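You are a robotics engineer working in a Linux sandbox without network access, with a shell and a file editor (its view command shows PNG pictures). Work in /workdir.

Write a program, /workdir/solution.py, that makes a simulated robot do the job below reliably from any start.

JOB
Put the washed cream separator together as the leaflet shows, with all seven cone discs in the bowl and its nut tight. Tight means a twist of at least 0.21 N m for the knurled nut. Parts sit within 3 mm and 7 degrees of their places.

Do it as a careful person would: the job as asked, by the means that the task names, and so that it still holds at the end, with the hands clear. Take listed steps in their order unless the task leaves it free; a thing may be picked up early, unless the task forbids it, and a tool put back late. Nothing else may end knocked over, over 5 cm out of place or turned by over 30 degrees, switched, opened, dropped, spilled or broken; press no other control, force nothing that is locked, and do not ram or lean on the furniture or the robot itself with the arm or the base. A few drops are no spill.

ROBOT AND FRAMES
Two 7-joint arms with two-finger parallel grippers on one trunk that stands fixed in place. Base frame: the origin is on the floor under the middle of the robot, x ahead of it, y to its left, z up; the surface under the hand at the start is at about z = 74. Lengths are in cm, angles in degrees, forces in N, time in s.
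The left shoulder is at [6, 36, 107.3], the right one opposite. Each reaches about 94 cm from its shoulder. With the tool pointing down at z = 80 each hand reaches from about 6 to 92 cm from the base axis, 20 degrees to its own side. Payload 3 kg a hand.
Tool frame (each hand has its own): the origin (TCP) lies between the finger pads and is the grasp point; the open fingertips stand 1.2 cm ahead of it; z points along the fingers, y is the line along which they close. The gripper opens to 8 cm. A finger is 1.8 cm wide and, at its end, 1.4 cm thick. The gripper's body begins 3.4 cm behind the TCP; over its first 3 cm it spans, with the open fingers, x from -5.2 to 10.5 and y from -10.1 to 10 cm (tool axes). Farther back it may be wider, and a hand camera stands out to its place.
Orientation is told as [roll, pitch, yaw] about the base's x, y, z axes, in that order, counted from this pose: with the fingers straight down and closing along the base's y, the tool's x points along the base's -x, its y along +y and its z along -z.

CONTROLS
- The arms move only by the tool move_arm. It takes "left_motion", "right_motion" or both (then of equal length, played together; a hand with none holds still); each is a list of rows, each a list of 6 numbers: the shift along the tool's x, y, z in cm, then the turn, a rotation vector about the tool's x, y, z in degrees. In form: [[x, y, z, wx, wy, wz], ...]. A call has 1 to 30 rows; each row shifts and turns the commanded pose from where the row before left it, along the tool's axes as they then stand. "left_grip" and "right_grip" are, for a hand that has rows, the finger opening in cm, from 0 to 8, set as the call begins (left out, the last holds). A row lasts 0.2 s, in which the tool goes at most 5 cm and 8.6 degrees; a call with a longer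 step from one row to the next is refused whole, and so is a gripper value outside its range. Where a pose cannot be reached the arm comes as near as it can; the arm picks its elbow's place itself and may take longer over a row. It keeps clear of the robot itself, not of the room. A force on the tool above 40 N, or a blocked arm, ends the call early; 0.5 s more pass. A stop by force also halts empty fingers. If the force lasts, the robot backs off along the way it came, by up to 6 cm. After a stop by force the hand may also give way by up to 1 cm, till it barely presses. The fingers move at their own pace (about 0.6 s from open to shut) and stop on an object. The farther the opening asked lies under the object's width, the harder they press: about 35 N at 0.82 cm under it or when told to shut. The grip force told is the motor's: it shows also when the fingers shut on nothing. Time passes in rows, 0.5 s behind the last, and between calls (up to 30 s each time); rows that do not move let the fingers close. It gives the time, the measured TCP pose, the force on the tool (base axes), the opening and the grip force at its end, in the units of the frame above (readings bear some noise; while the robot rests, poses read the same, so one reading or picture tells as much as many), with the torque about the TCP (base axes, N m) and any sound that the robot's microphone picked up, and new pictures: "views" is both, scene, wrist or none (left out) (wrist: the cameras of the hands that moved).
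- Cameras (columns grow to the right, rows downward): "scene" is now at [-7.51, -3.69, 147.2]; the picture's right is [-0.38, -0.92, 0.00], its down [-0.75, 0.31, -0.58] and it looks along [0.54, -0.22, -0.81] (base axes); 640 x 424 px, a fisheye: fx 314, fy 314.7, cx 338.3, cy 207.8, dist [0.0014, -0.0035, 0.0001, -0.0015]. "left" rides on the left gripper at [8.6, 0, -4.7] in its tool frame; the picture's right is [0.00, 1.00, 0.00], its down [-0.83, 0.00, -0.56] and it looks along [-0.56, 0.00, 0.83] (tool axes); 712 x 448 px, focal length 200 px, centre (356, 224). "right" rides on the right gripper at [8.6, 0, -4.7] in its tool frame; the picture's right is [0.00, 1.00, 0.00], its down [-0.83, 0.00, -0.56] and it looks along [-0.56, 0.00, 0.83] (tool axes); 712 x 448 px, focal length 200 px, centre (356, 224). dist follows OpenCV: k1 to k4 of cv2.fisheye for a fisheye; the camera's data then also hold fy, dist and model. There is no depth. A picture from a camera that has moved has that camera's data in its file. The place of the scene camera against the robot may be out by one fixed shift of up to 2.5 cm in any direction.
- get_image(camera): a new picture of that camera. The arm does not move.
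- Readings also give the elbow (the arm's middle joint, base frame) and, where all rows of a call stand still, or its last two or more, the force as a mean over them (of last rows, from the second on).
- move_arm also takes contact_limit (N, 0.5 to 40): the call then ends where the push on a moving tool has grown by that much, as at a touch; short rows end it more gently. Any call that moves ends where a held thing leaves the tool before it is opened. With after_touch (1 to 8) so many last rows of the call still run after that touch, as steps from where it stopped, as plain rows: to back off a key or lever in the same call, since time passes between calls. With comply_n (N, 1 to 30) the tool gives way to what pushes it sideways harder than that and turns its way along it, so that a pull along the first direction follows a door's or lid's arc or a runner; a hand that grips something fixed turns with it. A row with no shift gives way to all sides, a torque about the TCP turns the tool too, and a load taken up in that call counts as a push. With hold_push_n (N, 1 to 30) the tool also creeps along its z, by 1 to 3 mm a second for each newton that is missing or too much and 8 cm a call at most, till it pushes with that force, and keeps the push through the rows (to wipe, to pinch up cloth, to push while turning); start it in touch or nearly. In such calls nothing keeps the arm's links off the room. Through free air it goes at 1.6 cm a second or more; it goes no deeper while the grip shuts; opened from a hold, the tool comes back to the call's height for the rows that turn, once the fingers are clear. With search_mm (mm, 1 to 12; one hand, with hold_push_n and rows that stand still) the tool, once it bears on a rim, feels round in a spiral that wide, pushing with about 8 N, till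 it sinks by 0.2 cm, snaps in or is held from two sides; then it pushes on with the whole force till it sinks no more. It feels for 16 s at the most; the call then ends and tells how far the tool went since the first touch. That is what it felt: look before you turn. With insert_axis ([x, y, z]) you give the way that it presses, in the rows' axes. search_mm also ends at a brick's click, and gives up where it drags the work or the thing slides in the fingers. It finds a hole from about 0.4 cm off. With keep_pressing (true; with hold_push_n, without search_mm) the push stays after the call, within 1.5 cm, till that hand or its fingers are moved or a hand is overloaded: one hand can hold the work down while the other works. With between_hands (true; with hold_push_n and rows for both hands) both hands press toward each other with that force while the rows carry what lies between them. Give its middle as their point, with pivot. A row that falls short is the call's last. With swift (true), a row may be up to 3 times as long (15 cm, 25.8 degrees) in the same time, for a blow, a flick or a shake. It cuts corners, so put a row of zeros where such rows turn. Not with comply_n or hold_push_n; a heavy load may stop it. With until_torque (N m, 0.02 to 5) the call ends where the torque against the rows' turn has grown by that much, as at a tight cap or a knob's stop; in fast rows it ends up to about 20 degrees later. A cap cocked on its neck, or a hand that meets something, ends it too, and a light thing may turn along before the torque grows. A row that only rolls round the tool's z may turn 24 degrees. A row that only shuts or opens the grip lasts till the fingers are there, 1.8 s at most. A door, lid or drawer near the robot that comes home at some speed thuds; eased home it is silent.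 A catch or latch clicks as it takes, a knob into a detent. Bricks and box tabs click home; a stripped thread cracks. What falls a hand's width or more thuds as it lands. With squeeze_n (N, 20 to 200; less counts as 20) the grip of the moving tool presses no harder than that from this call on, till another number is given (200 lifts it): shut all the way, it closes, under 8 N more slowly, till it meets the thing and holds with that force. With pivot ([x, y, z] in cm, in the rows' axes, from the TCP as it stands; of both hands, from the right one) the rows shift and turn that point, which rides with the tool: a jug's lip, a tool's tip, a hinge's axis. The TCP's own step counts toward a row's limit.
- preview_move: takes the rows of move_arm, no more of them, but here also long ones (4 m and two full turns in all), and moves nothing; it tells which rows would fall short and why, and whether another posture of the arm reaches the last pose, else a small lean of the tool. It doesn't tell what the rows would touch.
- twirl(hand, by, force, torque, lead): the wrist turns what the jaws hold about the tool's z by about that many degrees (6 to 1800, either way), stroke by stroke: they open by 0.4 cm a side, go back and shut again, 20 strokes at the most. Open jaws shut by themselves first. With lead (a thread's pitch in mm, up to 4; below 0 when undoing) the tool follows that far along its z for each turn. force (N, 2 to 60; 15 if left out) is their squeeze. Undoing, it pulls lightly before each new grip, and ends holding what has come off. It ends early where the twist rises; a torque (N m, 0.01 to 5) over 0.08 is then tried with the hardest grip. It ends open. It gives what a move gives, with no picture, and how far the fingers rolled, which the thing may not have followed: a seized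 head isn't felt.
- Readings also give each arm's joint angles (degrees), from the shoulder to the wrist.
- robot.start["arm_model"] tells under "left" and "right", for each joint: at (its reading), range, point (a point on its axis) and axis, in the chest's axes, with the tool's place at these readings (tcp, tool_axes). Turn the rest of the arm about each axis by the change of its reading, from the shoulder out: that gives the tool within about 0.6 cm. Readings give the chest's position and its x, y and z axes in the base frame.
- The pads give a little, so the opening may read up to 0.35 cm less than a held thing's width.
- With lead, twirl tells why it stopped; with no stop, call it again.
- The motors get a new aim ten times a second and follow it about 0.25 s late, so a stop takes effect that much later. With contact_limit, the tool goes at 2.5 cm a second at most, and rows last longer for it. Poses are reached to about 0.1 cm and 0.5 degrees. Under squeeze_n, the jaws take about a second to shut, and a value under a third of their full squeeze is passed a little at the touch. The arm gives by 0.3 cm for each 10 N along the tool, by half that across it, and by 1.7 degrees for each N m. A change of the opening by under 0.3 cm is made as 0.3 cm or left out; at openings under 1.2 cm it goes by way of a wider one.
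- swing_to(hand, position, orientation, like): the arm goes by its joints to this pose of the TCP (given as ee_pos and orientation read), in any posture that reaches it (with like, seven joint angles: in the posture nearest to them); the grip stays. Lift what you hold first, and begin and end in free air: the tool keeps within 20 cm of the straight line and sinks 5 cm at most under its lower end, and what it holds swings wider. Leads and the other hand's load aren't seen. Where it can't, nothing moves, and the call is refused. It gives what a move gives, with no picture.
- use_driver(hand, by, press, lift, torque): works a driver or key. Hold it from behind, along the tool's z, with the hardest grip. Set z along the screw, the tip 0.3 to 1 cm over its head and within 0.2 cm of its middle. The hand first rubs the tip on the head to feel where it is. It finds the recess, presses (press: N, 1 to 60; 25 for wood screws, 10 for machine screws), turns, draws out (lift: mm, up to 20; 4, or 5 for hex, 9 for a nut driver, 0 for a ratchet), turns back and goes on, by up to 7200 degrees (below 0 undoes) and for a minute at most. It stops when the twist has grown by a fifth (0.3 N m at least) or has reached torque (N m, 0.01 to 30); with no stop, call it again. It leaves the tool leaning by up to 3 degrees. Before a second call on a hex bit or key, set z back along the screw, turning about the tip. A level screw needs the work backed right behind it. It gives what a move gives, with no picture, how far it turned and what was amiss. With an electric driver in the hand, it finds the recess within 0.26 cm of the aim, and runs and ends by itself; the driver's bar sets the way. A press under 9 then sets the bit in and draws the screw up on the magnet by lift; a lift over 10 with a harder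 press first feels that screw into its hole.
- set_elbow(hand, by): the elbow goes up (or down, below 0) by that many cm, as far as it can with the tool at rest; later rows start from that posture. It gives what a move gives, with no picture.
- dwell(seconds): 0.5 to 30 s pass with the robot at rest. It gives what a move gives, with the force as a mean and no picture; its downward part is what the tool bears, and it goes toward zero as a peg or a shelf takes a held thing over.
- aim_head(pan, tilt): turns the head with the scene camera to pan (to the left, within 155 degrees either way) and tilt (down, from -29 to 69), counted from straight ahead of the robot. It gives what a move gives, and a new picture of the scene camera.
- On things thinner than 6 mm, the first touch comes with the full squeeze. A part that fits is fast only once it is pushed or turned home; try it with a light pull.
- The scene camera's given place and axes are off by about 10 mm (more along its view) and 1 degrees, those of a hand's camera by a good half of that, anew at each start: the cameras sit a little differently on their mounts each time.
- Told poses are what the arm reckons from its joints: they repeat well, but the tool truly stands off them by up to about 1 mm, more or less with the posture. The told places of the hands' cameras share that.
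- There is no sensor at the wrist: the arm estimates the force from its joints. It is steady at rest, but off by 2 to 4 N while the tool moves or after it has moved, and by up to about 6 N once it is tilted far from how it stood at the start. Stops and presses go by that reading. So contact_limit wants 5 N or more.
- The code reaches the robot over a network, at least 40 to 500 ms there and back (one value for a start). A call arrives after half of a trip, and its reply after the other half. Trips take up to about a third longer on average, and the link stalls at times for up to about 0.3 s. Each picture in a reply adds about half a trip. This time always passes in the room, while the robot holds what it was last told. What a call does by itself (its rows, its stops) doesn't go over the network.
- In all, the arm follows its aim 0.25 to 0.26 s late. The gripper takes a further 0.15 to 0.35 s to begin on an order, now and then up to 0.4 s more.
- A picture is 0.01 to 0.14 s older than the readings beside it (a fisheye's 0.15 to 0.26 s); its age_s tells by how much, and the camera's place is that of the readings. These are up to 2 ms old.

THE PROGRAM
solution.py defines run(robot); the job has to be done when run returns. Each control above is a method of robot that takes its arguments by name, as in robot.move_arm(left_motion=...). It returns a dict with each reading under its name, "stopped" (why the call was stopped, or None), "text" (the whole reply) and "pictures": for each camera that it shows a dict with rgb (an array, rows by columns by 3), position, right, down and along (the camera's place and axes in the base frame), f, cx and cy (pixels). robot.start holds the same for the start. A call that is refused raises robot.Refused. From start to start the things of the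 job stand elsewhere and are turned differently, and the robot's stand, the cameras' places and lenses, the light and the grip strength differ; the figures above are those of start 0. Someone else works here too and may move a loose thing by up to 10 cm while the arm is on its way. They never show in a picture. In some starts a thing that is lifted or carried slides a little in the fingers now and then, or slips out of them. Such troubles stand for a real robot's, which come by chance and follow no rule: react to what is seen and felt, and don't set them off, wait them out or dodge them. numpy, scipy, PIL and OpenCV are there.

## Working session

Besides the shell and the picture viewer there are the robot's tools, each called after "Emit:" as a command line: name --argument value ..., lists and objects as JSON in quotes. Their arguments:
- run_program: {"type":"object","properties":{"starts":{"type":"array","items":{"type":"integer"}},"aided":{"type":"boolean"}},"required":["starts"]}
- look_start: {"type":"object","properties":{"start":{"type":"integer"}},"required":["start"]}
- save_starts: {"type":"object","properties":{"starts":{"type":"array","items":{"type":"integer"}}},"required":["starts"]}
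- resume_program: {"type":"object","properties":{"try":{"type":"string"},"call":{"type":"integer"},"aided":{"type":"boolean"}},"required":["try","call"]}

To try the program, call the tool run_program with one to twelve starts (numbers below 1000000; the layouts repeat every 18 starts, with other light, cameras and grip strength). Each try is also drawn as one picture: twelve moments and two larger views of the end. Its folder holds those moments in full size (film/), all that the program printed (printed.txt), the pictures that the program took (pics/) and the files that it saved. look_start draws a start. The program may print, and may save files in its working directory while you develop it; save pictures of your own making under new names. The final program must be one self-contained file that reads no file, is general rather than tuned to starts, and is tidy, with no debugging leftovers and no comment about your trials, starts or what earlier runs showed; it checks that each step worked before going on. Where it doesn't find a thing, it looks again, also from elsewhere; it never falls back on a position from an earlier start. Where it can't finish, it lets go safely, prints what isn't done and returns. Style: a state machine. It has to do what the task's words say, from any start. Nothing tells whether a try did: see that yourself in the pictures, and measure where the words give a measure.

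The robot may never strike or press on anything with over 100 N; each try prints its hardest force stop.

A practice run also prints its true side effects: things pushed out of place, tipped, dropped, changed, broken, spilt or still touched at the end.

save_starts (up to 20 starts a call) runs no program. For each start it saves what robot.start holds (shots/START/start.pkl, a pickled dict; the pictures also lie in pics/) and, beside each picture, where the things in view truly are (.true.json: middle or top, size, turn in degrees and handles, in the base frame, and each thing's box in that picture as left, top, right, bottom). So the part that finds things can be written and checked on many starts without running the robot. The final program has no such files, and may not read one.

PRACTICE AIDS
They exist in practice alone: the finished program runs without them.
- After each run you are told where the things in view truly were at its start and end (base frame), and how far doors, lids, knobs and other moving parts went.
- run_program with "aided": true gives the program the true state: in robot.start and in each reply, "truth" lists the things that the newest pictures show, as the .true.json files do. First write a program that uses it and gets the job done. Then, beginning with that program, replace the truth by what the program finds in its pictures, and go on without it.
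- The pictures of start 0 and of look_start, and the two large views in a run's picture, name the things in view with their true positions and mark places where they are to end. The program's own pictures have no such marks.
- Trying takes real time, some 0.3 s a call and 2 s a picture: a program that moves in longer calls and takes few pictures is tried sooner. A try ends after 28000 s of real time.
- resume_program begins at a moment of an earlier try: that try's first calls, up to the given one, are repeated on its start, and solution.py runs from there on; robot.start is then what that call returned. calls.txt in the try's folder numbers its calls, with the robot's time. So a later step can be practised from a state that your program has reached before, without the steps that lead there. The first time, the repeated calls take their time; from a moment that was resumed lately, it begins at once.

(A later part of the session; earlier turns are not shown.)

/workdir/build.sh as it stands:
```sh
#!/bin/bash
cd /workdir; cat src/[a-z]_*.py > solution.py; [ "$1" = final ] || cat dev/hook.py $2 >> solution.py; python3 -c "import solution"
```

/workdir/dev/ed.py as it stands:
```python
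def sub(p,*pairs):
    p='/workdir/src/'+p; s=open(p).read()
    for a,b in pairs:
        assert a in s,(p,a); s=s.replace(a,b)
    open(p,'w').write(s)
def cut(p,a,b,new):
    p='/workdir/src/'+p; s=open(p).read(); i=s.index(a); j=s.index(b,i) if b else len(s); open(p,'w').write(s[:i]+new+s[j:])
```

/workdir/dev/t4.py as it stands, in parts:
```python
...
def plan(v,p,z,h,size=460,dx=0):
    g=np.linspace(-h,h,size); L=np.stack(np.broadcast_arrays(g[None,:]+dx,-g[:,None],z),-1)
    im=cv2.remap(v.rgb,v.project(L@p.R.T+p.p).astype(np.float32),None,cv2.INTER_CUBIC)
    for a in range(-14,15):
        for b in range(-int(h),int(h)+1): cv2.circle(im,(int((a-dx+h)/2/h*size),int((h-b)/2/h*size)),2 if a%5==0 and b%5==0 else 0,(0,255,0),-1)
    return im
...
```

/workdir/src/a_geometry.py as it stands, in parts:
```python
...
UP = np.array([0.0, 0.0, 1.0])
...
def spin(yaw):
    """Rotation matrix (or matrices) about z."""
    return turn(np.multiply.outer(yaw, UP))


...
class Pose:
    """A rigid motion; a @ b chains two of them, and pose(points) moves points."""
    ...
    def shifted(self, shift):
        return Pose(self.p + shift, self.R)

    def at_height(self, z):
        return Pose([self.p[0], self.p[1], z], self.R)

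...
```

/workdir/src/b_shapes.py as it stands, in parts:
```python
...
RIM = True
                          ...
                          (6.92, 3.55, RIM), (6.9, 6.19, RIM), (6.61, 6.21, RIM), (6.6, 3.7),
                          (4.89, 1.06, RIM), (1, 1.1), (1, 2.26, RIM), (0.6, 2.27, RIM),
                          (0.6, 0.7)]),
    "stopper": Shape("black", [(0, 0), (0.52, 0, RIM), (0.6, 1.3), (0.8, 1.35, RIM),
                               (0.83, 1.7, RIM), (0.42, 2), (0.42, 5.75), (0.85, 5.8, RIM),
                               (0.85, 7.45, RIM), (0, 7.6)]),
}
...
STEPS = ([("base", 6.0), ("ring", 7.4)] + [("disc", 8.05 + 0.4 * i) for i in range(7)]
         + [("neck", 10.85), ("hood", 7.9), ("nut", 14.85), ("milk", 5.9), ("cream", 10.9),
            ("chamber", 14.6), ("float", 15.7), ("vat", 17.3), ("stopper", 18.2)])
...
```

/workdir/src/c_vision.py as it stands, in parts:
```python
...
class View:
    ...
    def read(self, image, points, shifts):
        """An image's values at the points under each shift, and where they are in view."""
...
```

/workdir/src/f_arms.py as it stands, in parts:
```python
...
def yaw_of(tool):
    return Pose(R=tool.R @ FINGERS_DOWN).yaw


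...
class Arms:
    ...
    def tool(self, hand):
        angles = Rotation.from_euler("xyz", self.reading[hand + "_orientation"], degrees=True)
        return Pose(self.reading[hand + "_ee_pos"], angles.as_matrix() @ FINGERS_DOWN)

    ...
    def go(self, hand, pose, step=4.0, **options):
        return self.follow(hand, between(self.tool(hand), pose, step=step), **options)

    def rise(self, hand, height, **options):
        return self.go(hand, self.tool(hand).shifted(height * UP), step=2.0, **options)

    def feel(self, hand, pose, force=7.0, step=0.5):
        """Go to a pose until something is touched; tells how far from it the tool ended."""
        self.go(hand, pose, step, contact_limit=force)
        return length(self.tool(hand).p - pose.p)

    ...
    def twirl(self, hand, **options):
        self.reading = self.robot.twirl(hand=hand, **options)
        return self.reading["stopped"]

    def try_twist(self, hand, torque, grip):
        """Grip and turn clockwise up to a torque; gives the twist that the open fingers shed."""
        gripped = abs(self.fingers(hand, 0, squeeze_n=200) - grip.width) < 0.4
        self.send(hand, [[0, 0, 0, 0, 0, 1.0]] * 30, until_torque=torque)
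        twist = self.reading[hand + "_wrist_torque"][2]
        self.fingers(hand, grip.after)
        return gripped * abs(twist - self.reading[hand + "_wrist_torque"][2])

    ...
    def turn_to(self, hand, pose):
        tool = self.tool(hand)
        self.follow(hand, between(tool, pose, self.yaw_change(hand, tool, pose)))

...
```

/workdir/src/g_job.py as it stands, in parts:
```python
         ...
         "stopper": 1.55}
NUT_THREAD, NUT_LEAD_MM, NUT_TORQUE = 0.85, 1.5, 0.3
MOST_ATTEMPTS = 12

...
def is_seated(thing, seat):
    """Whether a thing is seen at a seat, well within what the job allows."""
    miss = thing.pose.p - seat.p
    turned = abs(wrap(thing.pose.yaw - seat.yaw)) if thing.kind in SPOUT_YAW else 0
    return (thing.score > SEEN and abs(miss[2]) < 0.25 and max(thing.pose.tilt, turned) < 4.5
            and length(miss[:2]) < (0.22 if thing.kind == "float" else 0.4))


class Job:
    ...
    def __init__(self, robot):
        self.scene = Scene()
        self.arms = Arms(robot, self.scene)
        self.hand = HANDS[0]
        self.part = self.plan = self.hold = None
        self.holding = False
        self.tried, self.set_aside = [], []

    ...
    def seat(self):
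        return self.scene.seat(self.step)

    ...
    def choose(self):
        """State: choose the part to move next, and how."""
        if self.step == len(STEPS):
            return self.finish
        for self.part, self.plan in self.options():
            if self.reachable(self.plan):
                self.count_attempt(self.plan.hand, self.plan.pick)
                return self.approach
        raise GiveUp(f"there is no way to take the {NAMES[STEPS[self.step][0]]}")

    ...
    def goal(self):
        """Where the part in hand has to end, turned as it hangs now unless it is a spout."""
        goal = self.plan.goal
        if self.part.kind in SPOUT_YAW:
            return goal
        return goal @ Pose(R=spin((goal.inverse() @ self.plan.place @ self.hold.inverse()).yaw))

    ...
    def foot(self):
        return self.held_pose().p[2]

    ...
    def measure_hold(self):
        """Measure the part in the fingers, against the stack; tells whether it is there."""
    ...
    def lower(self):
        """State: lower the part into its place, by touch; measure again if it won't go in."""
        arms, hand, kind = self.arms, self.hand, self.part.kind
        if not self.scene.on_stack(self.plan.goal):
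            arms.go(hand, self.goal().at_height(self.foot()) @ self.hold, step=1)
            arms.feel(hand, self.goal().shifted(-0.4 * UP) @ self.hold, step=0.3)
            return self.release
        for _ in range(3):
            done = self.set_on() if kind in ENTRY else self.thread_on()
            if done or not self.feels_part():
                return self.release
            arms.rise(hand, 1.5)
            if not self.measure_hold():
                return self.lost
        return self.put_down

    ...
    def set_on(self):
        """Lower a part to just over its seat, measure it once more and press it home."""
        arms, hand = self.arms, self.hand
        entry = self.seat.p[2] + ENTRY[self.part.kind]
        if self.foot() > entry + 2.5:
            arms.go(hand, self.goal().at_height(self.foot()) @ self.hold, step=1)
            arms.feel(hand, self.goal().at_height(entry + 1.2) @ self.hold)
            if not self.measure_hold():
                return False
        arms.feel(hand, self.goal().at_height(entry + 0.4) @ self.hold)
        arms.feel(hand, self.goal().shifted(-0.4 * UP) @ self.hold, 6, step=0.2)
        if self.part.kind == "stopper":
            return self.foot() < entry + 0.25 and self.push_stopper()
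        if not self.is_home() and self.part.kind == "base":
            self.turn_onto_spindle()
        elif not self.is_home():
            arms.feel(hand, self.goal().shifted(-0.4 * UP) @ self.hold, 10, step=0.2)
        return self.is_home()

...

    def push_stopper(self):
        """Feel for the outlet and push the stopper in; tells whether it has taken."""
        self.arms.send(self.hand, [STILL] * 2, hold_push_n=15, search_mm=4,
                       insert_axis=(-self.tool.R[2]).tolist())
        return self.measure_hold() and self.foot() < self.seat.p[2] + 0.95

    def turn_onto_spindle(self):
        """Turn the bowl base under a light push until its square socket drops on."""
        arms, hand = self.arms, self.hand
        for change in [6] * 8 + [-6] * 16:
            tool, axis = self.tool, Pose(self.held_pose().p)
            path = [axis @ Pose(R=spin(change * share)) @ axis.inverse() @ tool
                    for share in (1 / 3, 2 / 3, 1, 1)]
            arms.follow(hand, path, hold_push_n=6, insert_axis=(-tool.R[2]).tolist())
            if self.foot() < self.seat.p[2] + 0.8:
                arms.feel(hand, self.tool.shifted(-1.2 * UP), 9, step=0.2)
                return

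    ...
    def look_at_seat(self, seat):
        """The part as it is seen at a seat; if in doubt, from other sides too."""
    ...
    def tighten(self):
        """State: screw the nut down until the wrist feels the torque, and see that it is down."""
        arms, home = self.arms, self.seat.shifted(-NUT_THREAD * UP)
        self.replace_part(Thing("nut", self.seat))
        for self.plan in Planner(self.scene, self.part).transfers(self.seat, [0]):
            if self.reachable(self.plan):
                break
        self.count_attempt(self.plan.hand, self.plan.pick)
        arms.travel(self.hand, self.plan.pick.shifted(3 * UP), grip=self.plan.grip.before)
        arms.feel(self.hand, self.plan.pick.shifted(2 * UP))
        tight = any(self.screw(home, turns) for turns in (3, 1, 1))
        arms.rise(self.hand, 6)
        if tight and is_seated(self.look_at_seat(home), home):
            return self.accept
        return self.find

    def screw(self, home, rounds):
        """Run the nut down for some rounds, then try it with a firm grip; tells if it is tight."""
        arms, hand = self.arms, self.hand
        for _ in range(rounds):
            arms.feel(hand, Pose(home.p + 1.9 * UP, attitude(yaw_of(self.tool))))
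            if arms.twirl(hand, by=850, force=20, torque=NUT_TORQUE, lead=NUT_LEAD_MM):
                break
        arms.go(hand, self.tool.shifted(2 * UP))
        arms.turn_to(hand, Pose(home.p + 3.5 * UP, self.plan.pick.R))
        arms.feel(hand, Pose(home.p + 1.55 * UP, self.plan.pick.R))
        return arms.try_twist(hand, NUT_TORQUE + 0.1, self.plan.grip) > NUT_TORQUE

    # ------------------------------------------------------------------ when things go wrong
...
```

```bash
cd /workdir && cat src/e_plan.py; cat dev/hook.py; cat dev/ed.py; cat dev/odd.py; cat /tmp/a.py
```

```text
# ---------------------------------------------------------------------------- planning

UPPER_ARM, FOREARM, HAND_LENGTH, WRIST_OFFSET = 32.66, 39.28, 20.7, 8.8
ROLL_MIDDLE = {"left": -45.0, "right": 45.0}
ROLL_RANGE = 164.0
PALM_DEPTH = 3.4
AWKWARD = 17.0
PITCHES = [0] + [way * pitch for pitch in (8, 16, 23, 29, 34, 39, 45, 52, 58, 64, 70)
                 for way in (-1, 1)]

# Balls (x, y, z, radius) that cover the hand, in the tool's frame.
FINGER_BALLS = np.vstack([lattice([-0.6, 0.6], [0.3, 1.05], [0.9], [0.33]),
                          lattice([-0.45, 0.45], [0.45, 1.2], [0.2, -0.5], [0.5]),
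                          [[0, 1.6, -1.6, 0.95], [0, 2.2, -2.6, 1.0]]])
BODY_BALLS = np.vstack([lattice([-0.9, 0.9], span(8.8, 1.76), [-4.7], [1.4]),
                        lattice([0], span(7, 3.5), [-7.5], [3.3]),
                        [[-3.8, 0, -5, 1.7], [5, 0, -7.5, 2], [8.8, 0, -6, 2.8],
                         [0, 0, -13, 5], [0, 0, -20, 5.5]]])

# How a part is held: the point between the pads (radius, height), how far ahead of the TCP
# it lies, the lowest height of the fingertips, and the openings before, during and after.
Grip = namedtuple("Grip", "style radius height depth floor before width after")
GRIPS = {
    "base": [Grip("across", 0, 7.4, 0, 0, 5, 1.56, 3.5)],
    "ring": [Grip("inside", 0, 0.25, 0.95, -1, 1.3, 2.07, 1.75),
             Grip("wall", 2.75, 0.25, 0.95, -1, 1.8, 0.32, 1.5)],
    "disc": [Grip("across", 0, 0.2, 0.5, -1, 6.5, 5.34, 6.6)],
    "neck": [Grip("across", 0, 0.2, 0.5, -1, 6.5, 5.34, 6.6)],
    "hood": [Grip("across", 0, 5.55, 0.6, 4.95, 6, 3.37, 5.5)],
    "nut": [Grip("across", 0, 0.7, 0.7, 0.2, 4.2, 2.62, 4.2)],
    "milk": [Grip("wall", 4.85, 5.2, 0.3, 4.2, 1.9, 0.32, 1.5),
             Grip("channel", 8.0, 3.0, 0, 0, 3.6, 1.8, 3.2)],
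    "cream": [Grip("wall", 4.83, 3.9, 0.4, 3.1, 1.4, 0.32, 1.3),
              Grip("channel", 7.0, 2.6, 0, 0, 3.6, 1.8, 3.2)],
    "chamber": [Grip("wall", 4.84, 2.8, 0.1, 1.6, 1.9, 0.32, 1.3)],
    "float": [Grip("across", 0, 1.0, 0.75, 0.5, 6.4, 4.87, 5.4)],
    "vat": [Grip("wall", 6.75, 5.4, 0, 4.1, 2.4, 0.32, 1.8)],
    "stopper": [Grip("across", 0, 6.8, 0.2, 0, 4, 1.65, 3.2)],
}
Plan = namedtuple("Plan", "cost hand grip hold pick place goal")


def shoulder(hand):
    return np.array([6, 36 * SIDE[hand], 107.3])


def attitude(yaw, tilt=(0, 0, 0)):
    """The tool's axes for a yaw and a lean (a level rotation vector)."""
    return turn(tilt) @ spin(yaw) @ FINGERS_DOWN


def posture(hand, p, R):
    """Stretch, wrist bend, wrist roll and covering balls of an arm with its elbow up."""
    back = -R[:, :, 2]
    flange = p + HAND_LENGTH * back
    wrist = flange + WRIST_OFFSET * unit(shoulder(hand) - flange)
    for _ in range(4):
        home = shoulder(hand) - wrist
        stretch = length(home)
        cosine = (FOREARM ** 2 + stretch ** 2 - UPPER_ARM ** 2) / (2 * FOREARM * stretch)
        rise = np.arcsin(home[:, 2] / stretch) + np.arccos(np.clip(cosine, -1, 1)) + 0.211
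        forearm = heading(bearing(home)) * np.cos(rise)[:, None] + np.sin(rise)[:, None] * UP
        hinge = unit(np.cross(back, forearm))
        inward = np.cross(hinge, back)
        wrist = flange + WRIST_OFFSET * inward
    bend = np.degrees(np.arccos((back * forearm).sum(1))) * np.sign((inward * home)[:, :2].sum(1))
    roll = np.degrees(np.arctan2((R[:, :, 0] * hinge).sum(1), (R[:, :, 0] * inward).sum(1)))
    roll = ROLL_MIDDLE[hand] + wrap(roll - ROLL_MIDDLE[hand])
    centres = np.stack([wrist, wrist + 7 * hinge, wrist - 7 * hinge, wrist + 9 * forearm,
                        wrist + 18 * forearm], 1)
    return stretch, bend, roll, np.insert(centres, 3, 5.8, axis=2)


def carried(balls, p, R):
    """Balls of the tool's frame in the base frame, for each of the tool's poses."""
    centres = balls[:, :3] @ np.swapaxes(R, 1, 2) + p[:, None]
    return np.insert(centres, 3, balls[:, 3], axis=2)


def finger_balls(opening):
    one = FINGER_BALLS + [0, opening / 2, 0, 0]
    return np.vstack([one, one * [1, -1, 1, 1]])


def pose_costs(hand, p, R, opening, columns, rise=0.0):
    """How awkward each of the tool's poses is; infinite where it can't be taken."""
    costs = 4 * ramp(-SIDE[hand] * p[:, 1], 8, 30)
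    for lift in (rise, 0):
        stretch, bend, roll, arm = posture(hand, p + lift * UP, R)
        spare = ROLL_RANGE - abs(roll - ROLL_MIDDLE[hand])
        costs += (4 * ramp(stretch, 64, 71) ** 2 + 8 * ramp(stretch, 70.8, 71.6)
                  + 4 * ramp(bend, 35, 12) ** 2 + 8 * ramp(bend, 12, 4)
                  + 4 * ramp(spare, 55, 12) ** 2 + (roll / 200) ** 2)
        costs[(stretch > 71.6) | (bend < 4) | (spare < 12) | (R[:, 2, 2] > -0.3)] = np.inf
    ok = np.isfinite(costs)
    body = np.hstack([carried(BODY_BALLS, p[ok], R[ok]), arm[ok]])
    room = np.minimum(clearance(body, columns), body[..., 2] - body[..., 3] - TABLE).min(1)
    gap = clearance(carried(finger_balls(opening), p[ok], R[ok]), columns).min(1)
    costs[ok] += np.where((room < 0.3) | (gap < 0.05), np.inf,
                          8 * ramp(room, 2, 0.3) ** 2 + 8 * ramp(gap, 0.7, 0) ** 2)
    return costs


def touches(balls, p, R, things):
    """For each of the tool's poses, whether the balls that it carries touch any of the things."""
    columns = [row for thing in things for row in columns_of(thing)]
    return clearance(carried(balls, p, R), columns).min(1) < 0


def hold_of(grip, pitch, flip):
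    """The tool's pose in the frame of the part that it holds."""
    R = attitude(flip + (90 if grip.style == "wall" else 180)) @ turn([0, pitch, 0])
    p = np.array([grip.radius, 0, grip.height]) - grip.depth * R[:, 2]
    too_low = max(0, grip.floor - lowest_tip(Pose(p, R), 0)) if abs(pitch) < 75 else 0
    return Pose(p + too_low * UP, R)


def lowest_tip(tool, opening):
    return tool(lattice([-0.9, 0.9], np.array([-1, 1]) * (opening / 2 + 1.35), [1.2]))[:, 2].min()


def round_about(pose, hold, yaws):
    """The tool's poses for a hold at several yaws round a part."""
    turned = pose.R @ spin(yaws)
    return pose.p + turned @ hold.p, turned @ hold.R


def release_pose(kind, goal, hold):
    """Where a part is let go: at its goal, or above it where the palm would meet the post."""
    if kind in THREADED and goal.p[2] > TABLE + 6:
        return goal.shifted(max(0, POST_TOP + 0.3 - PALM_DEPTH - (goal @ hold).p[2]) * UP)
    return goal


def cheapest_first(plans):
    return sorted(plans, key=lambda plan: plan.cost)


class Planner:
    """The ways in which one thing of a scene can be moved."""

    def __init__(self, scene, thing):
        self.scene, self.thing, self.kind = scene, thing, thing.kind
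        self.around = scene.columns([other for other in scene.loose if other is not thing])
        self.everything = scene.columns(scene.others(thing))

    def costs(self, hand, pose, hold, yaws, opening):
        """How awkward a hold is at each of the yaws round the thing at a pose."""
        p, R = round_about(pose, hold, yaws)
        fingers = finger_balls(opening)
        if self.scene.on_stack(pose):
            barred = touches(np.vstack([BODY_BALLS, fingers]), p, R, self.scene.stack)
            return np.where(barred, np.inf, pose_costs(hand, p, R, opening, self.around, 10))
        barred = (carried(fingers, p, R) @ [0, 0, 1, -1]).min(1) < TABLE - 0.75
        return np.where(barred, np.inf, pose_costs(hand, p, R, opening, self.everything, 10))

    def transfers(self, goal, pitches=PITCHES):
        """Ways to take the thing and set it down at a goal."""
        kind, start, plans = self.kind, self.thing.pose, []
        for pitch, hand, (rank, grip) in itertools.product(pitches, HANDS, enumerate(GRIPS[kind])):
            yaws = np.zeros(1) if grip.style == "channel" else np.arange(0, 360, 7.5)
            if kind in SPOUT_YAW and grip.style == "wall":
                yaws = yaws[abs(wrap(yaws)) > 35]
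            slant = abs(wrap(pitch, 180))
            price = (slant / 11) ** 2 + slant / 8 + 3 * rank
            if len(plans) > 3 and price > cheapest_first(plans)[3].cost:
                continue
            for flip in (0, 180) if grip.style == "wall" else (0,):
                hold = hold_of(grip, pitch, flip)
                end = release_pose(kind, goal, hold)
                placing = self.costs(hand, end, hold, yaws, grip.after)
                if kind == "base" and self.scene.on_stack(goal):
                    placing = (placing + np.roll(placing, 6) + np.roll(placing, -6)) / 3
                costs = price + self.costs(hand, start, hold, yaws, grip.before)[:, None] + placing
                if kind in SPOUT_YAW:
                    costs[~np.eye(len(yaws), dtype=bool)] = np.inf
                i, j = np.unravel_index(costs.argmin(), costs.shape)
                if np.isfinite(costs[i, j]):
                    first, last = Pose(R=spin(yaws[i])) @ hold, Pose(R=spin(yaws[j])) @ hold
                    plans.append(Plan(costs[i, j], hand, grip, first, start @ first, end @ last,
                                      goal))
        return cheapest_first(plans)

    def cost_at_step(self, step, pose):
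        """How awkward it will be to bring the thing from a pose to its seat at a later step."""
        future = Planner(self.scene.at_step(step, self.thing), Thing(self.kind, pose))
        return min((plan.cost for plan in future.transfers(self.scene.seat(step))), default=np.inf)

    def free_poses(self, margin=1.5):
        """Poses in which the thing could stand clear of everything, the handiest first."""
        scene, radius = self.scene, self.thing.shape.radius
        if self.kind == "stopper":
            yield scene.holder
            return
        spots = scene.drive.pose(lattice(np.arange(-18, 19, 2), span(50, 2), [0]))
        spots = spots[scene.on_table(spots, radius + 2.5 + margin)]
        room = clearance(np.insert(spots, 3, radius, axis=1), self.everything)
        reach = np.min([length(spots - shoulder(hand)) for hand in HANDS], 0)
        merit = (np.minimum(room, 7) - 0.12 * length(spots - self.thing.pose.p)
                 - 6 * ramp(reach, 70, 85))
        merit[room < margin] = -np.inf
        while np.isfinite(merit.max()):
            spot = spots[merit.argmax()]
            merit[length(spots - spot) < 7] = -np.inf
            for yaw in range(0, 360, 45) if self.kind in SPOUT_YAW else (0,):
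                pose = Pose(spot, spin(yaw))
                footprint = balls_of(Thing(self.kind, pose)) * [1, 1, 0, 1] + [0, 0, TABLE, 0]
                if clearance(footprint, self.everything).min() > 1:
                    yield pose

    def detours(self, step):
        """Ways to move the thing to a free spot from which it is easy to take at its step."""
        plans = []
        for pose in self.free_poses():
            ways = self.transfers(pose)[:3]
            later = self.cost_at_step(step, pose) if ways else np.inf
            plans += [plan._replace(cost=plan.cost + later) for plan in ways if later < AWKWARD]
            if len(plans) >= 12:
                break
        return cheapest_first(plans)

    def turnovers(self):
        """Ways to set an upturned thing on its edge, from where it tips back onto its foot."""
        for tilt in range(25, int(self.thing.pose.tilt) - 40, 18):
            for pose in itertools.islice(self.free_poses(margin=4), 2):
                goals = [Pose(pose.p, turn(tilt * heading(yaw))) for yaw in range(0, 360, 60)]
                lift = (TABLE - self.thing.shape.lowest(goals[0])) * UP
                yield from cheapest_first(
                    plan for goal in goals
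                    for plan in self.transfers(goal.shifted(lift), range(-180, 180, 10)))[:3]

    def set_downs(self, plan, hold):
        """Ways to put the thing, which is in the hand, down on a free spot."""
        yaws = np.zeros(1) if self.kind in SPOUT_YAW else np.arange(0, 360, 7.5)
        for pose in self.free_poses():
            costs = self.costs(plan.hand, pose, hold, yaws, plan.grip.after)
            if costs.min() < AWKWARD / 2:
                place = pose @ Pose(R=spin(yaws[costs.argmin()])) @ hold
                yield plan._replace(place=place, goal=pose)

    def presses(self):
        """Hands and poses that put the shut fingertips on the thing, where it stands highest."""
        pose, shape = self.thing.pose, self.thing.shape
        if self.kind == "stopper":
            sides = [(pose(shape.height * UP), unit(shoulder(hand) - pose.p)) for hand in HANDS]
        else:
            yaws = bearing(pose.R[2]) + span(30 if pose.tilt > 4 else 150, 30)
            sides = [(pose(2.75 * heading(yaw) + 0.4 * UP), pose.R @ heading(yaw)) for yaw in yaws]
        options, ways = lattice(range(0, 360, 15), [0, 12, 24, 36]), []
        for hand, (point, outward) in itertools.product(HANDS, sides):
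            R = attitude(options[:, 0], options[:, 1:] * unit(np.cross(UP, outward)))
            p = point - 1.2 * R[:, :, 2]
            costs = pose_costs(hand, p, R, 0, self.around, 10) + (options[:, 1] / 8) ** 2
            costs[touches(BODY_BALLS, p - UP, R, self.scene.stack)
                  | touches(finger_balls(0), p + UP, R, self.scene.stack)] = np.inf
            ways.append((costs.min(), hand, Pose(p[costs.argmin()], R[costs.argmin()])))
        return [way[1:] for way in sorted(ways, key=lambda way: way[0]) if np.isfinite(way[0])]


def balls_of(thing):
    """Small balls round the foot and the top of a thing."""
    shape = thing.shape
    points = [shape.circle(r, z, 1.5)[:, :3] for r in (shape.radius / 2, shape.radius)
              for z in (0, shape.height)]
    if thing.kind in SPOUT_YAW:
        points.append(lattice([6, 7.5, 9, 10.4], [-0.9, 0.9], [1.3]))
    return np.insert(thing.pose(np.vstack(points)), 3, 0.1, axis=1)


def viewpoints(scene, hand, target, distances, yaws):
    """Poses of the tool from which its camera looks at a target, the easiest first."""
    outward = unit(np.cross(target - shoulder(hand), UP))
    yaws, leans, distances = lattice(yaws, [0, 10, 20, 30, 42], distances).T
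    R = attitude(yaws, np.outer(leans, outward))
    p = target - (R @ LENS(np.outer(distances, UP))[..., None])[..., 0]
    costs = (pose_costs(hand, p - 2 * UP, R, 8, scene.columns(scene.things), rise=4)
             + (leans / 10) ** 2 + abs(yaws - yaws.mean()) / 60 + distances / 4)
    return [Pose(p[i], R[i]) for i in np.argsort(costs)[:4] if np.isfinite(costs[i])]




# ---- development only: log and record
import pickle, time, traceback
np.set_printoptions(precision=2,suppress=True,linewidth=220)
KN={'bowl base':'base','rubber ring':'ring','cone disc':'disc','necked disc':'neck','bowl hood':'hood','milk spout':'milk','cream spout':'cream','float chamber':'chamber','float':'float','milk vat':'vat','vat stopper':'stopper','knurled nut':'nut'}
LOG=[]; REC=[]; DEV={}
def log(*a):
    LOG.append(' '.join(f'{x:.2f}' if isinstance(x,(float,np.floating)) else str(x) for x in a))
    if DEV.get('echo'): print(LOG[-1])
def strip(r):
    r=dict(r); r['pictures']={k:{a:(cv2.imencode('.png',np.asarray(b),[cv2.IMWRITE_PNG_COMPRESSION,1])[1] if a=='rgb' and False else b) for a,b in p.items() if a!='rgb'} for k,p in (r.get('pictures') or {}).items()}; return r
class Recorder:
    def __init__(s,r): s.r=r; s.start=r.start; s.Refused=r.Refused; REC.append(('start',{},strip(r.start)))
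    def __getattr__(s,name):
        def f(**k):
            try: r=getattr(s.r,name)(**k)
            except s.Refused as e: REC.append((name,k,str(e))); log('  REFUSED',name,e); raise
            REC.append((name,k,strip(r)))
            if r.get('pictures'): DEV['truth']=r.get('truth',[])
            h=k.get('hand') or ('left' if 'left_motion' in k else 'right')
            if name=='preview_move':
                if 'every row' not in r['text']: log('  preview',r['text'][:200].replace('\n',' '))
            elif name!='get_image':
                DEV['t']=r['t']; extra={a:b for a,b in r.items() if not a.startswith(('left','right','chest','head','stop')) and a not in('t','text','pictures','truth')}
                if r['stopped'] or extra: log('  #%d'%(len(REC)-1),name,np.array(r[h+'_ee_pos']),'w',r[h+'_gripper_width'],str(r['stopped']).replace('the force on the tool changed by as much as was asked','TOUCH').split('; the c')[0][-110:],extra or '')
            return r
        return f
def _err(t):
    best=None
    for x in DEV.get('truth',[]):
        if KN.get(x['name'])==t.kind:
            c=t.pose([2.5*(t.kind in SPOUT_YAW),0,t.shape.height/2]); e=c-x['centre']
            if best is None or length(e)<length(best[0]): best=(e,x['tilt'])
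    return f'err {best[0]} truetilt {best[1]}' if best else ''
def _fit(name):
    f=globals()[name]
    def g(views,thing,*a,**k):
        t=f(views,thing,*a,**k)
        if DEV.get('state')!='survey':
            R=a[0].R if name=='refit_held' else np.eye(3)
            log('  #%d'%(len(REC)-1),name,t.kind,'score',t.score,'d',(t.middle-thing.middle)@R,'rot',(turn_vector(t.pose.R@thing.pose.R.T)@R).round(1),_err(t))
            if 'fit' in DEV: DEV['fit'](name,views,thing,t)
        return t
    globals()[name]=g
for _n in ('refit','refit_held','refit_seated'): _fit(_n)
_fa=fit_anyhow
def fit_anyhow(views,kind,middle,scenery):
    t=_fa(views,kind,middle,scenery); log('  #%d'%(len(REC)-1),'anyhow',kind,len(views),'at',middle,'->',t.middle,'tilt %.0f'%t.pose.tilt,'score',t.score,_err(t)); return t
_tw=Arms.try_twist
def _tw2(s,*a):
    x=_tw(s,*a); log('  twist',x,[(r[a[0]+'_wrist_torque'][2],r[a[0]+'_orientation'][2]) for n,k,r in REC[-4:]]); return x
Arms.try_twist=_tw2
def _state(name):
    f=getattr(Job,name)
    def g(s,*a):
        DEV['state']=name; DEV['job']=s; r=f(s,*a); nxt=getattr(r,'__name__',r)
        if name=='survey' and nxt=='choose': log('survey drive',s.scene.drive.pose.p,s.scene.drive.pose.yaw,*[m.value for m in s.arms.mounts.values()])
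        elif name=='choose' and nxt=='approach':
            p=s.plan; ts=lambda t:'%.0f/%.0f'%(Pose(R=t.R@FINGERS_DOWN).yaw,Pose(R=t.R@FINGERS_DOWN).tilt)
            log('STEP',s.step,s.part.kind,'try',len(s.tried),'#%d'%len(REC),'t',round(DEV['t']),'real',round(time.time()-DEV['t0']),p.hand,p.grip.style,s.part.pose.p,ts(p.pick),ts(p.place),'cost',p.cost,'' if s.scene.on_stack(p.goal) else f'ASIDE {p.goal.p}')
        elif name=='lower' and nxt=='release': log('  foot',s.foot()-s.plan.goal.p[2],'xy',((s.tool@s.hold.inverse()).p-s.goal().p)[:2])
        elif (name,nxt) not in(('approach','grasp'),('grasp','carry'),('carry','lower'),('release','check'),('check','accept'),('check','tighten'),('tighten','accept'),('choose','finish'),('release','choose')): log('  !!',name,'->',nxt,'#%d'%len(REC),'w',s.arms.opening(s.hand))
        return r
    g.__name__=name; setattr(Job,name,g)
for _n in 'survey choose approach grasp carry lower release check tighten lost find judge press put_down'.split(): _state(_n)
def run(robot):
    t=DEV['t0']=time.time(); c=time.process_time()
    try: Job(Recorder(robot)).run()
    except Exception: print(traceback.format_exc()[-900:])
    finally:
        open('log.txt','w').write('\n'.join(LOG)+'\n'); pickle.dump(REC,open('rec.pkl','wb'))
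        import resource; print('MB',resource.getrusage(0).ru_maxrss//1000,'real',round(time.time()-t),'cpu',round(time.process_time()-c),[l.strip()[3:] for l in LOG if '!!' in l])
def sub(p,*pairs):
    p='/workdir/src/'+p; s=open(p).read()
    for a,b in pairs:
        assert a in s,(p,a); s=s.replace(a,b)
    open(p,'w').write(s)
def cut(p,a,b,new):
    p='/workdir/src/'+p; s=open(p).read(); i=s.index(a); j=s.index(b,i) if b else len(s); open(p,'w').write(s[:i]+new+s[j:])
# print only the unusual lines of the logs
import sys,re,glob,numpy as np
for f in sorted(sum((glob.glob(f'/workdir/runs/{a}/log.txt') for a in sys.argv[1:]),[])):
    print('==',f.split('/')[-2]); step=None; touches=0
    def out(l):
        global step
        if step: print(re.sub(r' t \d+ real \d+','',step)); step=None
        if l: print(l)
    for l in open(f):
        l=re.sub(r' +',' ',l.rstrip()).replace('stopped in row','row').replace('move_arm ','').replace('[ ','[').replace(' ]',']')[:170]
        V=[np.array(x.split(),float) for x in re.findall(r'\[([-\d. ]+)\]',l)]
        if l.startswith('STEP'):
            step=l; touches=0; kind=l.split()[2]
            if 'try 1' not in l or 'ASIDE' in l or float(re.search(r'cost ([\d.]+)',l)[1])>12: out('')
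        elif 'refit' in l:
            s=float(re.search(r'score ([\d.]+)',l)[1])
            if s<.38 or abs(V[0]).max()>.3 or abs(V[1]).max()>3 or (len(V)>2 and abs(V[2]).max()>.25): out(l)
        elif 'TOUCH' in l:
            touches+=1
            if 5>touches>2: out(l)
        elif 'twirl' in l:
            if 'None' not in l: print(l.replace('the twist at the wrist rose to the torque asked for','TIGHT'))
        elif 'foot' in l:
            if kind not in('ring','disc','neck','nut') and abs(float(l.split()[1]))>.22: out(l)
        elif not l.startswith(('survey',' preview')): out(l)
exec(open('/workdir/dev/replay.py').read())
D=[]; seen=set()
for d in fits():
    if d['name']=='refit_held' and d['thing'][0]=='stopper' and d['run'] not in seen:
        seen.add(d['run']); V,t,tool,oth,f=unpack(d); D.append((V[0],t,tool,oth))
def report():
    E=[]
    for v,t,tool,oth in D:
        n=refit_held([v],Thing('stopper',t.pose),tool,oth); E.append([*((n.pose.p-t.pose.p)@tool.R),(turn_vector(n.pose.R@t.pose.R.T)@tool.R)[1],n.score])
    print(len(E),np.mean(E,0),np.std(E,0)); print(np.array(E)[:,0])
report()
# mean section picture in the part's frame (front surface radius 0.6)
ims=[]
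for r in (.42,.55,.83):
    acc=0
    for v,t,tool,oth in D:
        e=t.pose.local(v.pose.p); b=bearing(e); z=np.arange(8.4,-.8,-.0125); y=np.arange(-1.3,1.3,.0125); x=np.sqrt(np.maximum(r*r-y*y,0))
        P=(x[:,None]*heading(b)+y[:,None]*heading(b+90))[None]+z[:,None,None]*UP
        acc=acc+cv2.remap(v.raw,v.project(t.pose(P)).astype(np.float32),None,cv2.INTER_CUBIC).astype(float)
    im=(255*(acc/len(D)/255)**.6).astype(np.uint8)
    for k in range(0,17): im[int((8.4-k/2)/.0125),:20 if k%2 else 50]=(0,255,0)
    ims.append(im)
sheet(ims,3)
```

```bash
cd /workdir && cat > /tmp/e.py <<'E'
exec(open('/workdir/dev/ed.py').read())
sub('b_shapes.py',("(1, 2.26, RIM), (0.6, 2.27, RIM),","(1, 2.36, RIM), (0.6, 2.37, RIM),"),
("""[(0, 0), (0.52, 0, RIM), (0.6, 1.3), (0.8, 1.35, RIM),
                               (0.83, 1.7, RIM), (0.42, 2), (0.42, 5.75), (0.85, 5.8, RIM),
                               (0.85, 7.45, RIM), (0, 7.6)]""",
"""[(0, 0), (0.5, 0.1, RIM), (0.58, 1.55), (0.8, 1.6, RIM),
                               (0.8, 1.85, RIM), (0.4, 2.35), (0.4, 5.75), (0.85, 5.8, RIM),
                               (0.85, 7.45, RIM), (0, 7.6)]"""))
E
python3 /tmp/e.py; ./build.sh; OMP_NUM_THREADS=1 python3 /tmp/a.py; cat dev/x_stop.py; cat dev/use.py; cat dev/replay.py
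```

```text
12 [-0.04  0.01  0.01 -0.45  0.59] [0.06 0.06 0.07 0.22 0.03]
[-0.01 -0.04 -0.02 -0.01 -0.03 -0.16 -0.15 -0.05  0.03 -0.08  0.05 -0.07]
_survey=Job.survey
def _x(J):
    _survey(J); S=J.scene; A=J.arms; DEV['state']='x'
    for gi,g in enumerate([GRIPS['stopper'][0],Grip("across",0,4.5,0,0,3.4,0.8,3.2)]):
        GRIPS['stopper']=[g]; vat=J.loose_parts(16)[0]; goal=Pose(vat.pose.p+.9*UP); J.part=J.loose_parts(17)[0]
        for J.plan in Planner(S,J.part).transfers(goal)[:8]:
            if J.reachable(J.plan): break
        else: log('no plan'); continue
        h=J.hand=J.plan.hand; log('GRIP',gi,h,Pose(R=J.plan.place.R@FINGERS_DOWN).tilt); J.approach(); J.grasp()
        A.travel(h,J.goal().at_height(82)@J.hold,J.part); J.measure_hold()
        for i,off in enumerate(([.25,0,0],[0,.25,0],[-.15,-.15,0])):
            A.feel(h,J.goal().at_height(goal.p[2]+2.6)@J.hold); J.measure_hold()
            v=refit([A.view(h)],vat,.3,[J.part]); J.plan=J.plan._replace(goal=Pose(v.pose.p+.9*UP)); off=J.tool.R@off*[1,1,0]
            A.feel(h,J.goal().at_height(goal.p[2]+1.95).shifted(off)@J.hold); A.feel(h,J.goal().shifted(off-.4*UP)@J.hold,6,step=.2); z=J.foot()-goal.p[2]
            A.send(h,[STILL]*2,hold_push_n=30 if gi and i==2 else 8,search_mm=4,insert_axis=(-J.tool.R[2]).tolist())
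            log('  touch',z,'after',J.held_pose().p-J.goal().p,'F',A.reading[h+'_ft_force'],'t',A.reading['t']-REC[-2][2]['t']); J.measure_hold(); log('   measured',J.held_pose().p-J.goal().p,J.held_pose().tilt)
        if gi: J.let_go()
        else:
            A.rise(h,8); J.measure_hold(); J.put_down(); J.carry(); J.lower(); J.release()
    J.tried=[]; J.set_aside=[k for k in SHAPES if k not in('hood','nut')]; del STEPS[12:]; del STEPS[2:10]
    return J.choose
Job.survey=_x
_screw=Job.screw
def _s(J,home,r):
    x=_screw(J,home,r)
    if x:
        for tq in (.4,.6,.9,1.5):
            J.arms.feel(J.hand,Pose(home.p+1.55*UP,J.plan.pick.R)); log('tq',tq); J.arms.try_twist(J.hand,tq,J.plan.grip)
    return x
Job.screw=_s
import glob,json,pickle,sys,time,os
exec(''.join(open(f).read() for f in sorted(glob.glob('/workdir/src/[a-z]_*.py'))))
np.set_printoptions(precision=2,suppress=True,linewidth=200)
def loadpic(f):
    j=json.load(open(f[:-4]+'.json')); j['rgb']=cv2.imread(f)[...,::-1].copy(); return j
def loadview(f,m,w=8):
    p=loadpic(f); v=View(p,m,w); v.raw=p['rgb']; v.name=f; return v
KN={'bowl base':'base','rubber ring':'ring','cone disc':'disc','necked disc':'neck','bowl hood':'hood','milk spout':'milk','cream spout':'cream','float chamber':'chamber','float':'float','milk vat':'vat','vat stopper':'stopper','knurled nut':'nut','bowl nut':'nut'}
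def truth(n):
    out=[]
    for t in json.load(open(f'/workdir/shots/{n%18}/pics/000_scene.true.json'))['things']:
        p=np.r_[t['centre'][:2],t['foot_top_z'][0]]
        if 'spout' in t['name']: p-=2.5*heading(t['yaw'])
        out.append(Thing(KN[t['name']],Pose(p,spin(t['yaw'])),(.1,.1,.02,.1,.1,1)))
    return out
def overlay(v,things,centre,rad,size=360,rot=True):
    u=v.project(np.array(centre)); h=rad*v.focal/v.pose.local(np.array(centre))[2]; s=size/(2*h)
    A=np.array([[-s,0,size/2+s*u[0]],[0,-s,size/2+s*u[1]]]); raw=getattr(v,'raw',None)
    raw=(v.rgb.clip(0,255).astype(np.uint8) if raw is None else raw)
    im=cv2.warpAffine(raw,A,(size,size),flags=cv2.INTER_CUBIC)
    for t in things:
        P,_=v.edges(t.shape,t.pose); P=P[v.sees(P,[o for o in things if o is not t])]
        for q in v.project(P)@A[:,:2].T+A[:,2]:
            if 0<=q[0]<size-1 and 0<=q[1]<size-1: im[int(q[1]):int(q[1])+2,int(q[0]):int(q[0])+2]=(0,255,0)
    return im
def full(v,things=(),s=1):
    raw=getattr(v,'raw',None); im=(v.rgb.clip(0,255).astype(np.uint8) if raw is None else raw).copy()
    im[cv2.morphologyEx(v.free,cv2.MORPH_GRADIENT,np.ones((2,2),np.uint8))>0]=(0,255,255)
    im=cv2.resize(im,None,fx=s,fy=s,interpolation=cv2.INTER_CUBIC if s>=1 else cv2.INTER_AREA)
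    for t in things:
        P,_=v.edges(t.shape,t.pose); P=P[v.sees(P,[o for o in things if o is not t])]
        for q in (v.project(P)+.5)*s: im[int(q[1]),int(q[0])]=(0,255,0)
    return im[::-1,::-1].copy()
def label(im,t):
    im=np.ascontiguousarray(im); cv2.putText(im,str(t),(3,13),0,.45,(0,0,0),3); cv2.putText(im,str(t),(3,13),0,.45,(255,255,255),1); return im
def sheet(ims,c,f='/workdir/pics/m.png'):
    ims=list(ims)
    while len(ims)%c: ims.append(0*ims[0])
    cv2.imwrite(f,np.vstack([np.hstack(ims[i:i+c]) for i in range(0,len(ims),c)])[...,::-1])
def section(v,xy,rmax,z0,z1,res=.02,s=None):
    d=unit(np.r_[np.array(xy)-v.pose.p[:2],0]); s=np.array([d[1],-d[0],0]) if s is None else s
    r=np.arange(-rmax,rmax,res); z=np.arange(z1,z0,-res)
    P=np.r_[xy,0]+r[None,:,None]*s+z[:,None,None]*UP
    im=cv2.remap(v.raw,v.project(P).astype(np.float32),None,cv2.INTER_CUBIC)
    for a in range(-int(rmax),int(rmax)+1):
        for b in range(1,int(z1-z0)+1): cv2.circle(im,(int((a+rmax)/res),int((z1-z0-b)/res)),1,(0,255,0),-1)
    return im
def M1(h):
    m=Offset([.8]*6); m.value=np.array({'right':[.564,-.345,-.823,.062,-.297,.453],'left':[-.015,-.384,.156,.411,.064,-.016]}[h]); return m
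def survey(n):
    M=pickle.load(open('/workdir/dev/mounts.pkl','rb')); V=[]
    for h in HANDS:
        m=Offset([.8]*6); m.value=M[n,h]; V+=[loadview(f,m) for f in sorted(glob.glob(f'/workdir/runs/01[34]_start{n}/pics/*{h}.png'))]
    return V
def ortho(V,z=74,res=.3):
    xs=np.arange(125,15,-res); ys=np.arange(90,-95,-res); P=lattice(xs,ys,[z]); best=np.zeros(len(P)); im=np.zeros((len(P),3),np.uint8)
    for v in V:
        w=v.sees(P)/length(P-v.pose.p); k=w>best; best[k]=w[k]; im[k]=sample(v.rgb,v.project(P[k]))
    im=im.reshape(len(xs),len(ys),3)
    for x in range(20,125,20):
        for y in range(-80,90,20): cv2.circle(im,(int((90-y)/res),int((125-x)/res)),3 if (x,y)==(60,0) else 1,(0,255,0),-1)
    return im
def loadscene(n):
    d=pickle.load(open(f'/workdir/dev/scene{n%18}.pkl','rb')); S=Scene(); T=[Thing(k,Pose(p,R)) for k,p,R in d['things']]
    S.drive,S.loose=T[0],T[1:]; S.boards,S.pegs,S.furniture=([[*c[:7],-np.inf,c[-1]] for c in d[k]] for k in ('boards','pegs','furniture')); return S
def toolstr(t):
    u=Pose(R=t.R@FINGERS_DOWN); return f'{u.yaw:.0f}/{u.tilt:.0f}'
def fits(pat='*'):
    for f in sorted(glob.glob(f'/workdir/dev/fits/{pat}.pkl')): yield from pickle.load(open(f,'rb'))
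def unpack(d):
    V=[]
    for p,m,dr,o in d['views']:
        M=Offset([1]*6); M.value=m; p=dict(p,rgb=cv2.imread(p['file'])[...,::-1].copy()); v=View(p,M,o); v.raw=p['rgb']; v.drift.value=dr; v.update(); V.append(v)
    T=lambda t:Thing(t[0],Pose(t[1],t[2]))
    return V,T(d['thing']),Pose(*d['tool']),[T(t) for t in d['others']],T(d['found'])
# helpers to work on a recorded run
exec(open('/workdir/dev/use.py').read())
def loadrun(name):
    d=f'/workdir/runs/{name}'; R=pickle.load(open(d+'/rec.pkl','rb'))
    for h in HANDS+('scene',):
        fs=[(f,json.load(open(f[:-4]+'.json'))) for f in sorted(glob.glob(d+f'/pics/*_{h}.png'),key=lambda f:int(os.path.basename(f).split('_')[0]))]; i=0
        for n,k,r in R:
            if not isinstance(r,str) and h in r['pictures']:
                p=r['pictures'][h]
                for j in range(i,len(fs)):
                    if 'position' not in fs[j][1] or length(np.array(fs[j][1]['position'])-p['position'])<.03: p['file']=fs[j][0]; i=j+1; break
    return R
def withrgb(r):
    r=dict(r); r['pictures']={h:dict(p,rgb=cv2.imread(p['file'])[...,::-1].copy()) for h,p in r['pictures'].items() if 'file' in p}; return r
def reading(R,i):
    while isinstance(R[i][2],str) or 'left_ee_pos' not in R[i][2]: i-=1
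    return R[i][2]
def toolat(R,i,h):
    r=reading(R,i); return Pose(r[h+'_ee_pos'],Rotation.from_euler('xyz',r[h+'_orientation'],degrees=True).as_matrix()@FINGERS_DOWN)
def viewat(R,i,h,m):
    p=withrgb(R[i][2])['pictures'][h]; v=View(p,m,reading(R,i)[h+'_gripper_width']); v.raw=p['rgb']; v.i=i; v.truth=R[i][2].get('truth'); return v
def viewsof(R,h,m,a=0,b=10**6):
    return [viewat(R,i,h,m) for i in range(a,min(b,len(R))) if not isinstance(R[i][2],str) and h in R[i][2]['pictures']]
class End(Exception): pass
class Fake:
    class Refused(Exception): pass
    def __init__(s,R): s.R=R; s.i=0; s.start=withrgb(R[0][2])
    def __getattr__(s,name):
        def f(**k):
            s.i+=1
            if s.i>=len(s.R) or s.R[s.i][0]!=name: raise End((s.i,name))
            if isinstance(s.R[s.i][2],str): raise s.Refused(s.R[s.i][2])
            return withrgb(s.R[s.i][2])
        return f
def surveyed(R):
    J=Job(Fake(R)); J.survey(); return J
def err(t,tr):
    E=[t.pose([2.5*(t.kind in SPOUT_YAW),0,t.shape.height/2])-x['centre'] for x in tr or [] if KN.get(x['name'])==t.kind]
    return min(E,key=length) if E else None
```

```bash
cd /workdir && cat > /tmp/e.py <<'E'
exec(open('/workdir/dev/ed.py').read())
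sub('g_job.py',
("""NUT_THREAD, NUT_LEAD_MM, NUT_TORQUE = 0.85, 1.5, 0.3
""","""NUT_THREAD, NUT_LEAD_MM, NUT_TORQUE = 0.85, 1.5, 0.21
# Shifts, in the tool's axes, by which the stopper feels for a hole.
DABS = [(x, y, 0) for y in (0, 0.13, -0.13) for x in (0, 0.14, -0.14, 0.28, -0.28)]
"""),
("        self.holding = False\n        self.tried,","        self.holding = self.nut_tight = False\n        self.tried,"),
("""            arms.feel(hand, self.goal().shifted(-0.4 * UP) @ self.hold, step=0.3)
            return self.release
""","""            if kind != "stopper" or not self.find_hole(0.6):
                arms.feel(hand, self.goal().shifted(-0.4 * UP) @ self.hold, step=0.3)
            return self.release
"""),
("""        arms.feel(hand, self.goal().at_height(entry + 0.4) @ self.hold)
        arms.feel(hand, self.goal().shifted(-0.4 * UP) @ self.hold, 6, step=0.2)
        if self.part.kind == "stopper":
            return self.foot() < entry + 0.25 and self.push_stopper()
""","""        if self.part.kind == "stopper":
            return self.find_hole(1.3) and self.push_stopper()
        arms.feel(hand, self.goal().at_height(entry + 0.4) @ self.hold)
        arms.feel(hand, self.goal().shifted(-0.4 * UP) @ self.hold, 6, step=0.2)
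"""),
("""        tight = any(self.screw(home, turns) for turns in (3, 1, 1))
        arms.rise(self.hand, 6)
        if tight and is_seated(self.look_at_seat(home), home):
            return self.accept
        return self.find
""","""        self.nut_tight = any(self.screw(home, rounds) for rounds in (3, 1))
        arms.rise(self.hand, 6)
        if not is_seated(self.look_at_seat(home), home):
            return self.find
        return self.accept if self.nut_tight or len(self.tried) > 2 else self.tighten
"""),
("""            if arms.twirl(hand, by=850, force=20, torque=NUT_TORQUE, lead=NUT_LEAD_MM):
                break
        arms.go(hand, self.tool.shifted(2 * UP))
        arms.turn_to(hand, Pose(home.p + 3.5 * UP, self.plan.pick.R))
        arms.feel(hand, Pose(home.p + 1.55 * UP, self.plan.pick.R))
        return arms.try_twist(hand, NUT_TORQUE + 0.1, self.plan.grip) > NUT_TORQUE
""","""            if arms.twirl(hand, by=850, force=35, torque=1.5 * NUT_TORQUE, lead=NUT_LEAD_MM):
                break
        for _ in range(4):
            arms.rise(hand, 2)
            arms.turn_to(hand, Pose(home.p + 3.5 * UP, self.plan.pick.R))
            arms.feel(hand, Pose(home.p + 1.5 * UP, self.plan.pick.R))
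            if arms.try_twist(hand, 3 * NUT_TORQUE, self.plan.grip) > 1.1 * NUT_TORQUE:
                return True
        return False
"""),
("""        if self.step == len(STEPS):
            print("The separator is put together and its nut is tight.")
""","""        if self.step == len(STEPS):
            print("The separator is put together" + (" and its nut is tight." if self.nut_tight else
                                                     ", but its nut was not felt to be tight."))
"""))
cut('g_job.py','    def push_stopper','    def turn_onto_spindle','''    def find_hole(self, height):
        """Dab the stopper round a hole; tells whether it has sunk to a height over its goal."""
        arms, hand = self.arms, self.hand
        for shift in DABS @ spin(yaw_of(self.tool)).T:
            aim = self.goal().shifted(shift)
            arms.feel(hand, aim.shifted(1.95 * UP) @ self.hold)
            arms.feel(hand, aim @ self.hold, 6, step=0.12)
            if self.foot() < aim.p[2] + height:
                return True
            arms.rise(hand, 0.5)
        return False

    def push_stopper(self):
        """Push the stopper into the outlet; tells whether it has taken."""
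        self.arms.feel(self.hand, self.tool.shifted(-2.4 * UP), 31, step=0.1)
        return self.measure_hold() and self.foot() < self.seat.p[2] + 0.95

''')
sub('f_arms.py',("[[0, 0, 0, 0, 0, 1.0]] * 30","[[0, 0, 0, 0, 0, 1.2]] * 30"))
E
python3 /tmp/e.py; ./build.sh; df -h /workdir | tail -1; du -sh runs; ls runs
```

```text
/dev/vda        252G  2.7G   79G   4% /
1.3G	runs
002_start1
003_start0
004_start1
005_start1
006_start1
007_start1
008_start1
009_start1
010_start1
011_start1
012_start1
013_start17
013_start18
013_start21
013_start22
013_start24
013_start26
013_start27
013_start29
013_start30
013_start31
013_start32
013_start34
014_start19
014_start20
014_start23
014_start25
014_start28
014_start33
015_start0
015_start7
016_start0
016_start7
017_start0
018_start1
018_start10
018_start11
018_start12
018_start13
018_start2
018_start3
018_start4
018_start5
018_start6
018_start8
018_start9
019_start10
019_start12
019_start14
019_start16
019_start2
019_start3
019_start4
019_start5
019_start6
019_start9
020_start13
020_start14
020_start15
020_start9
```

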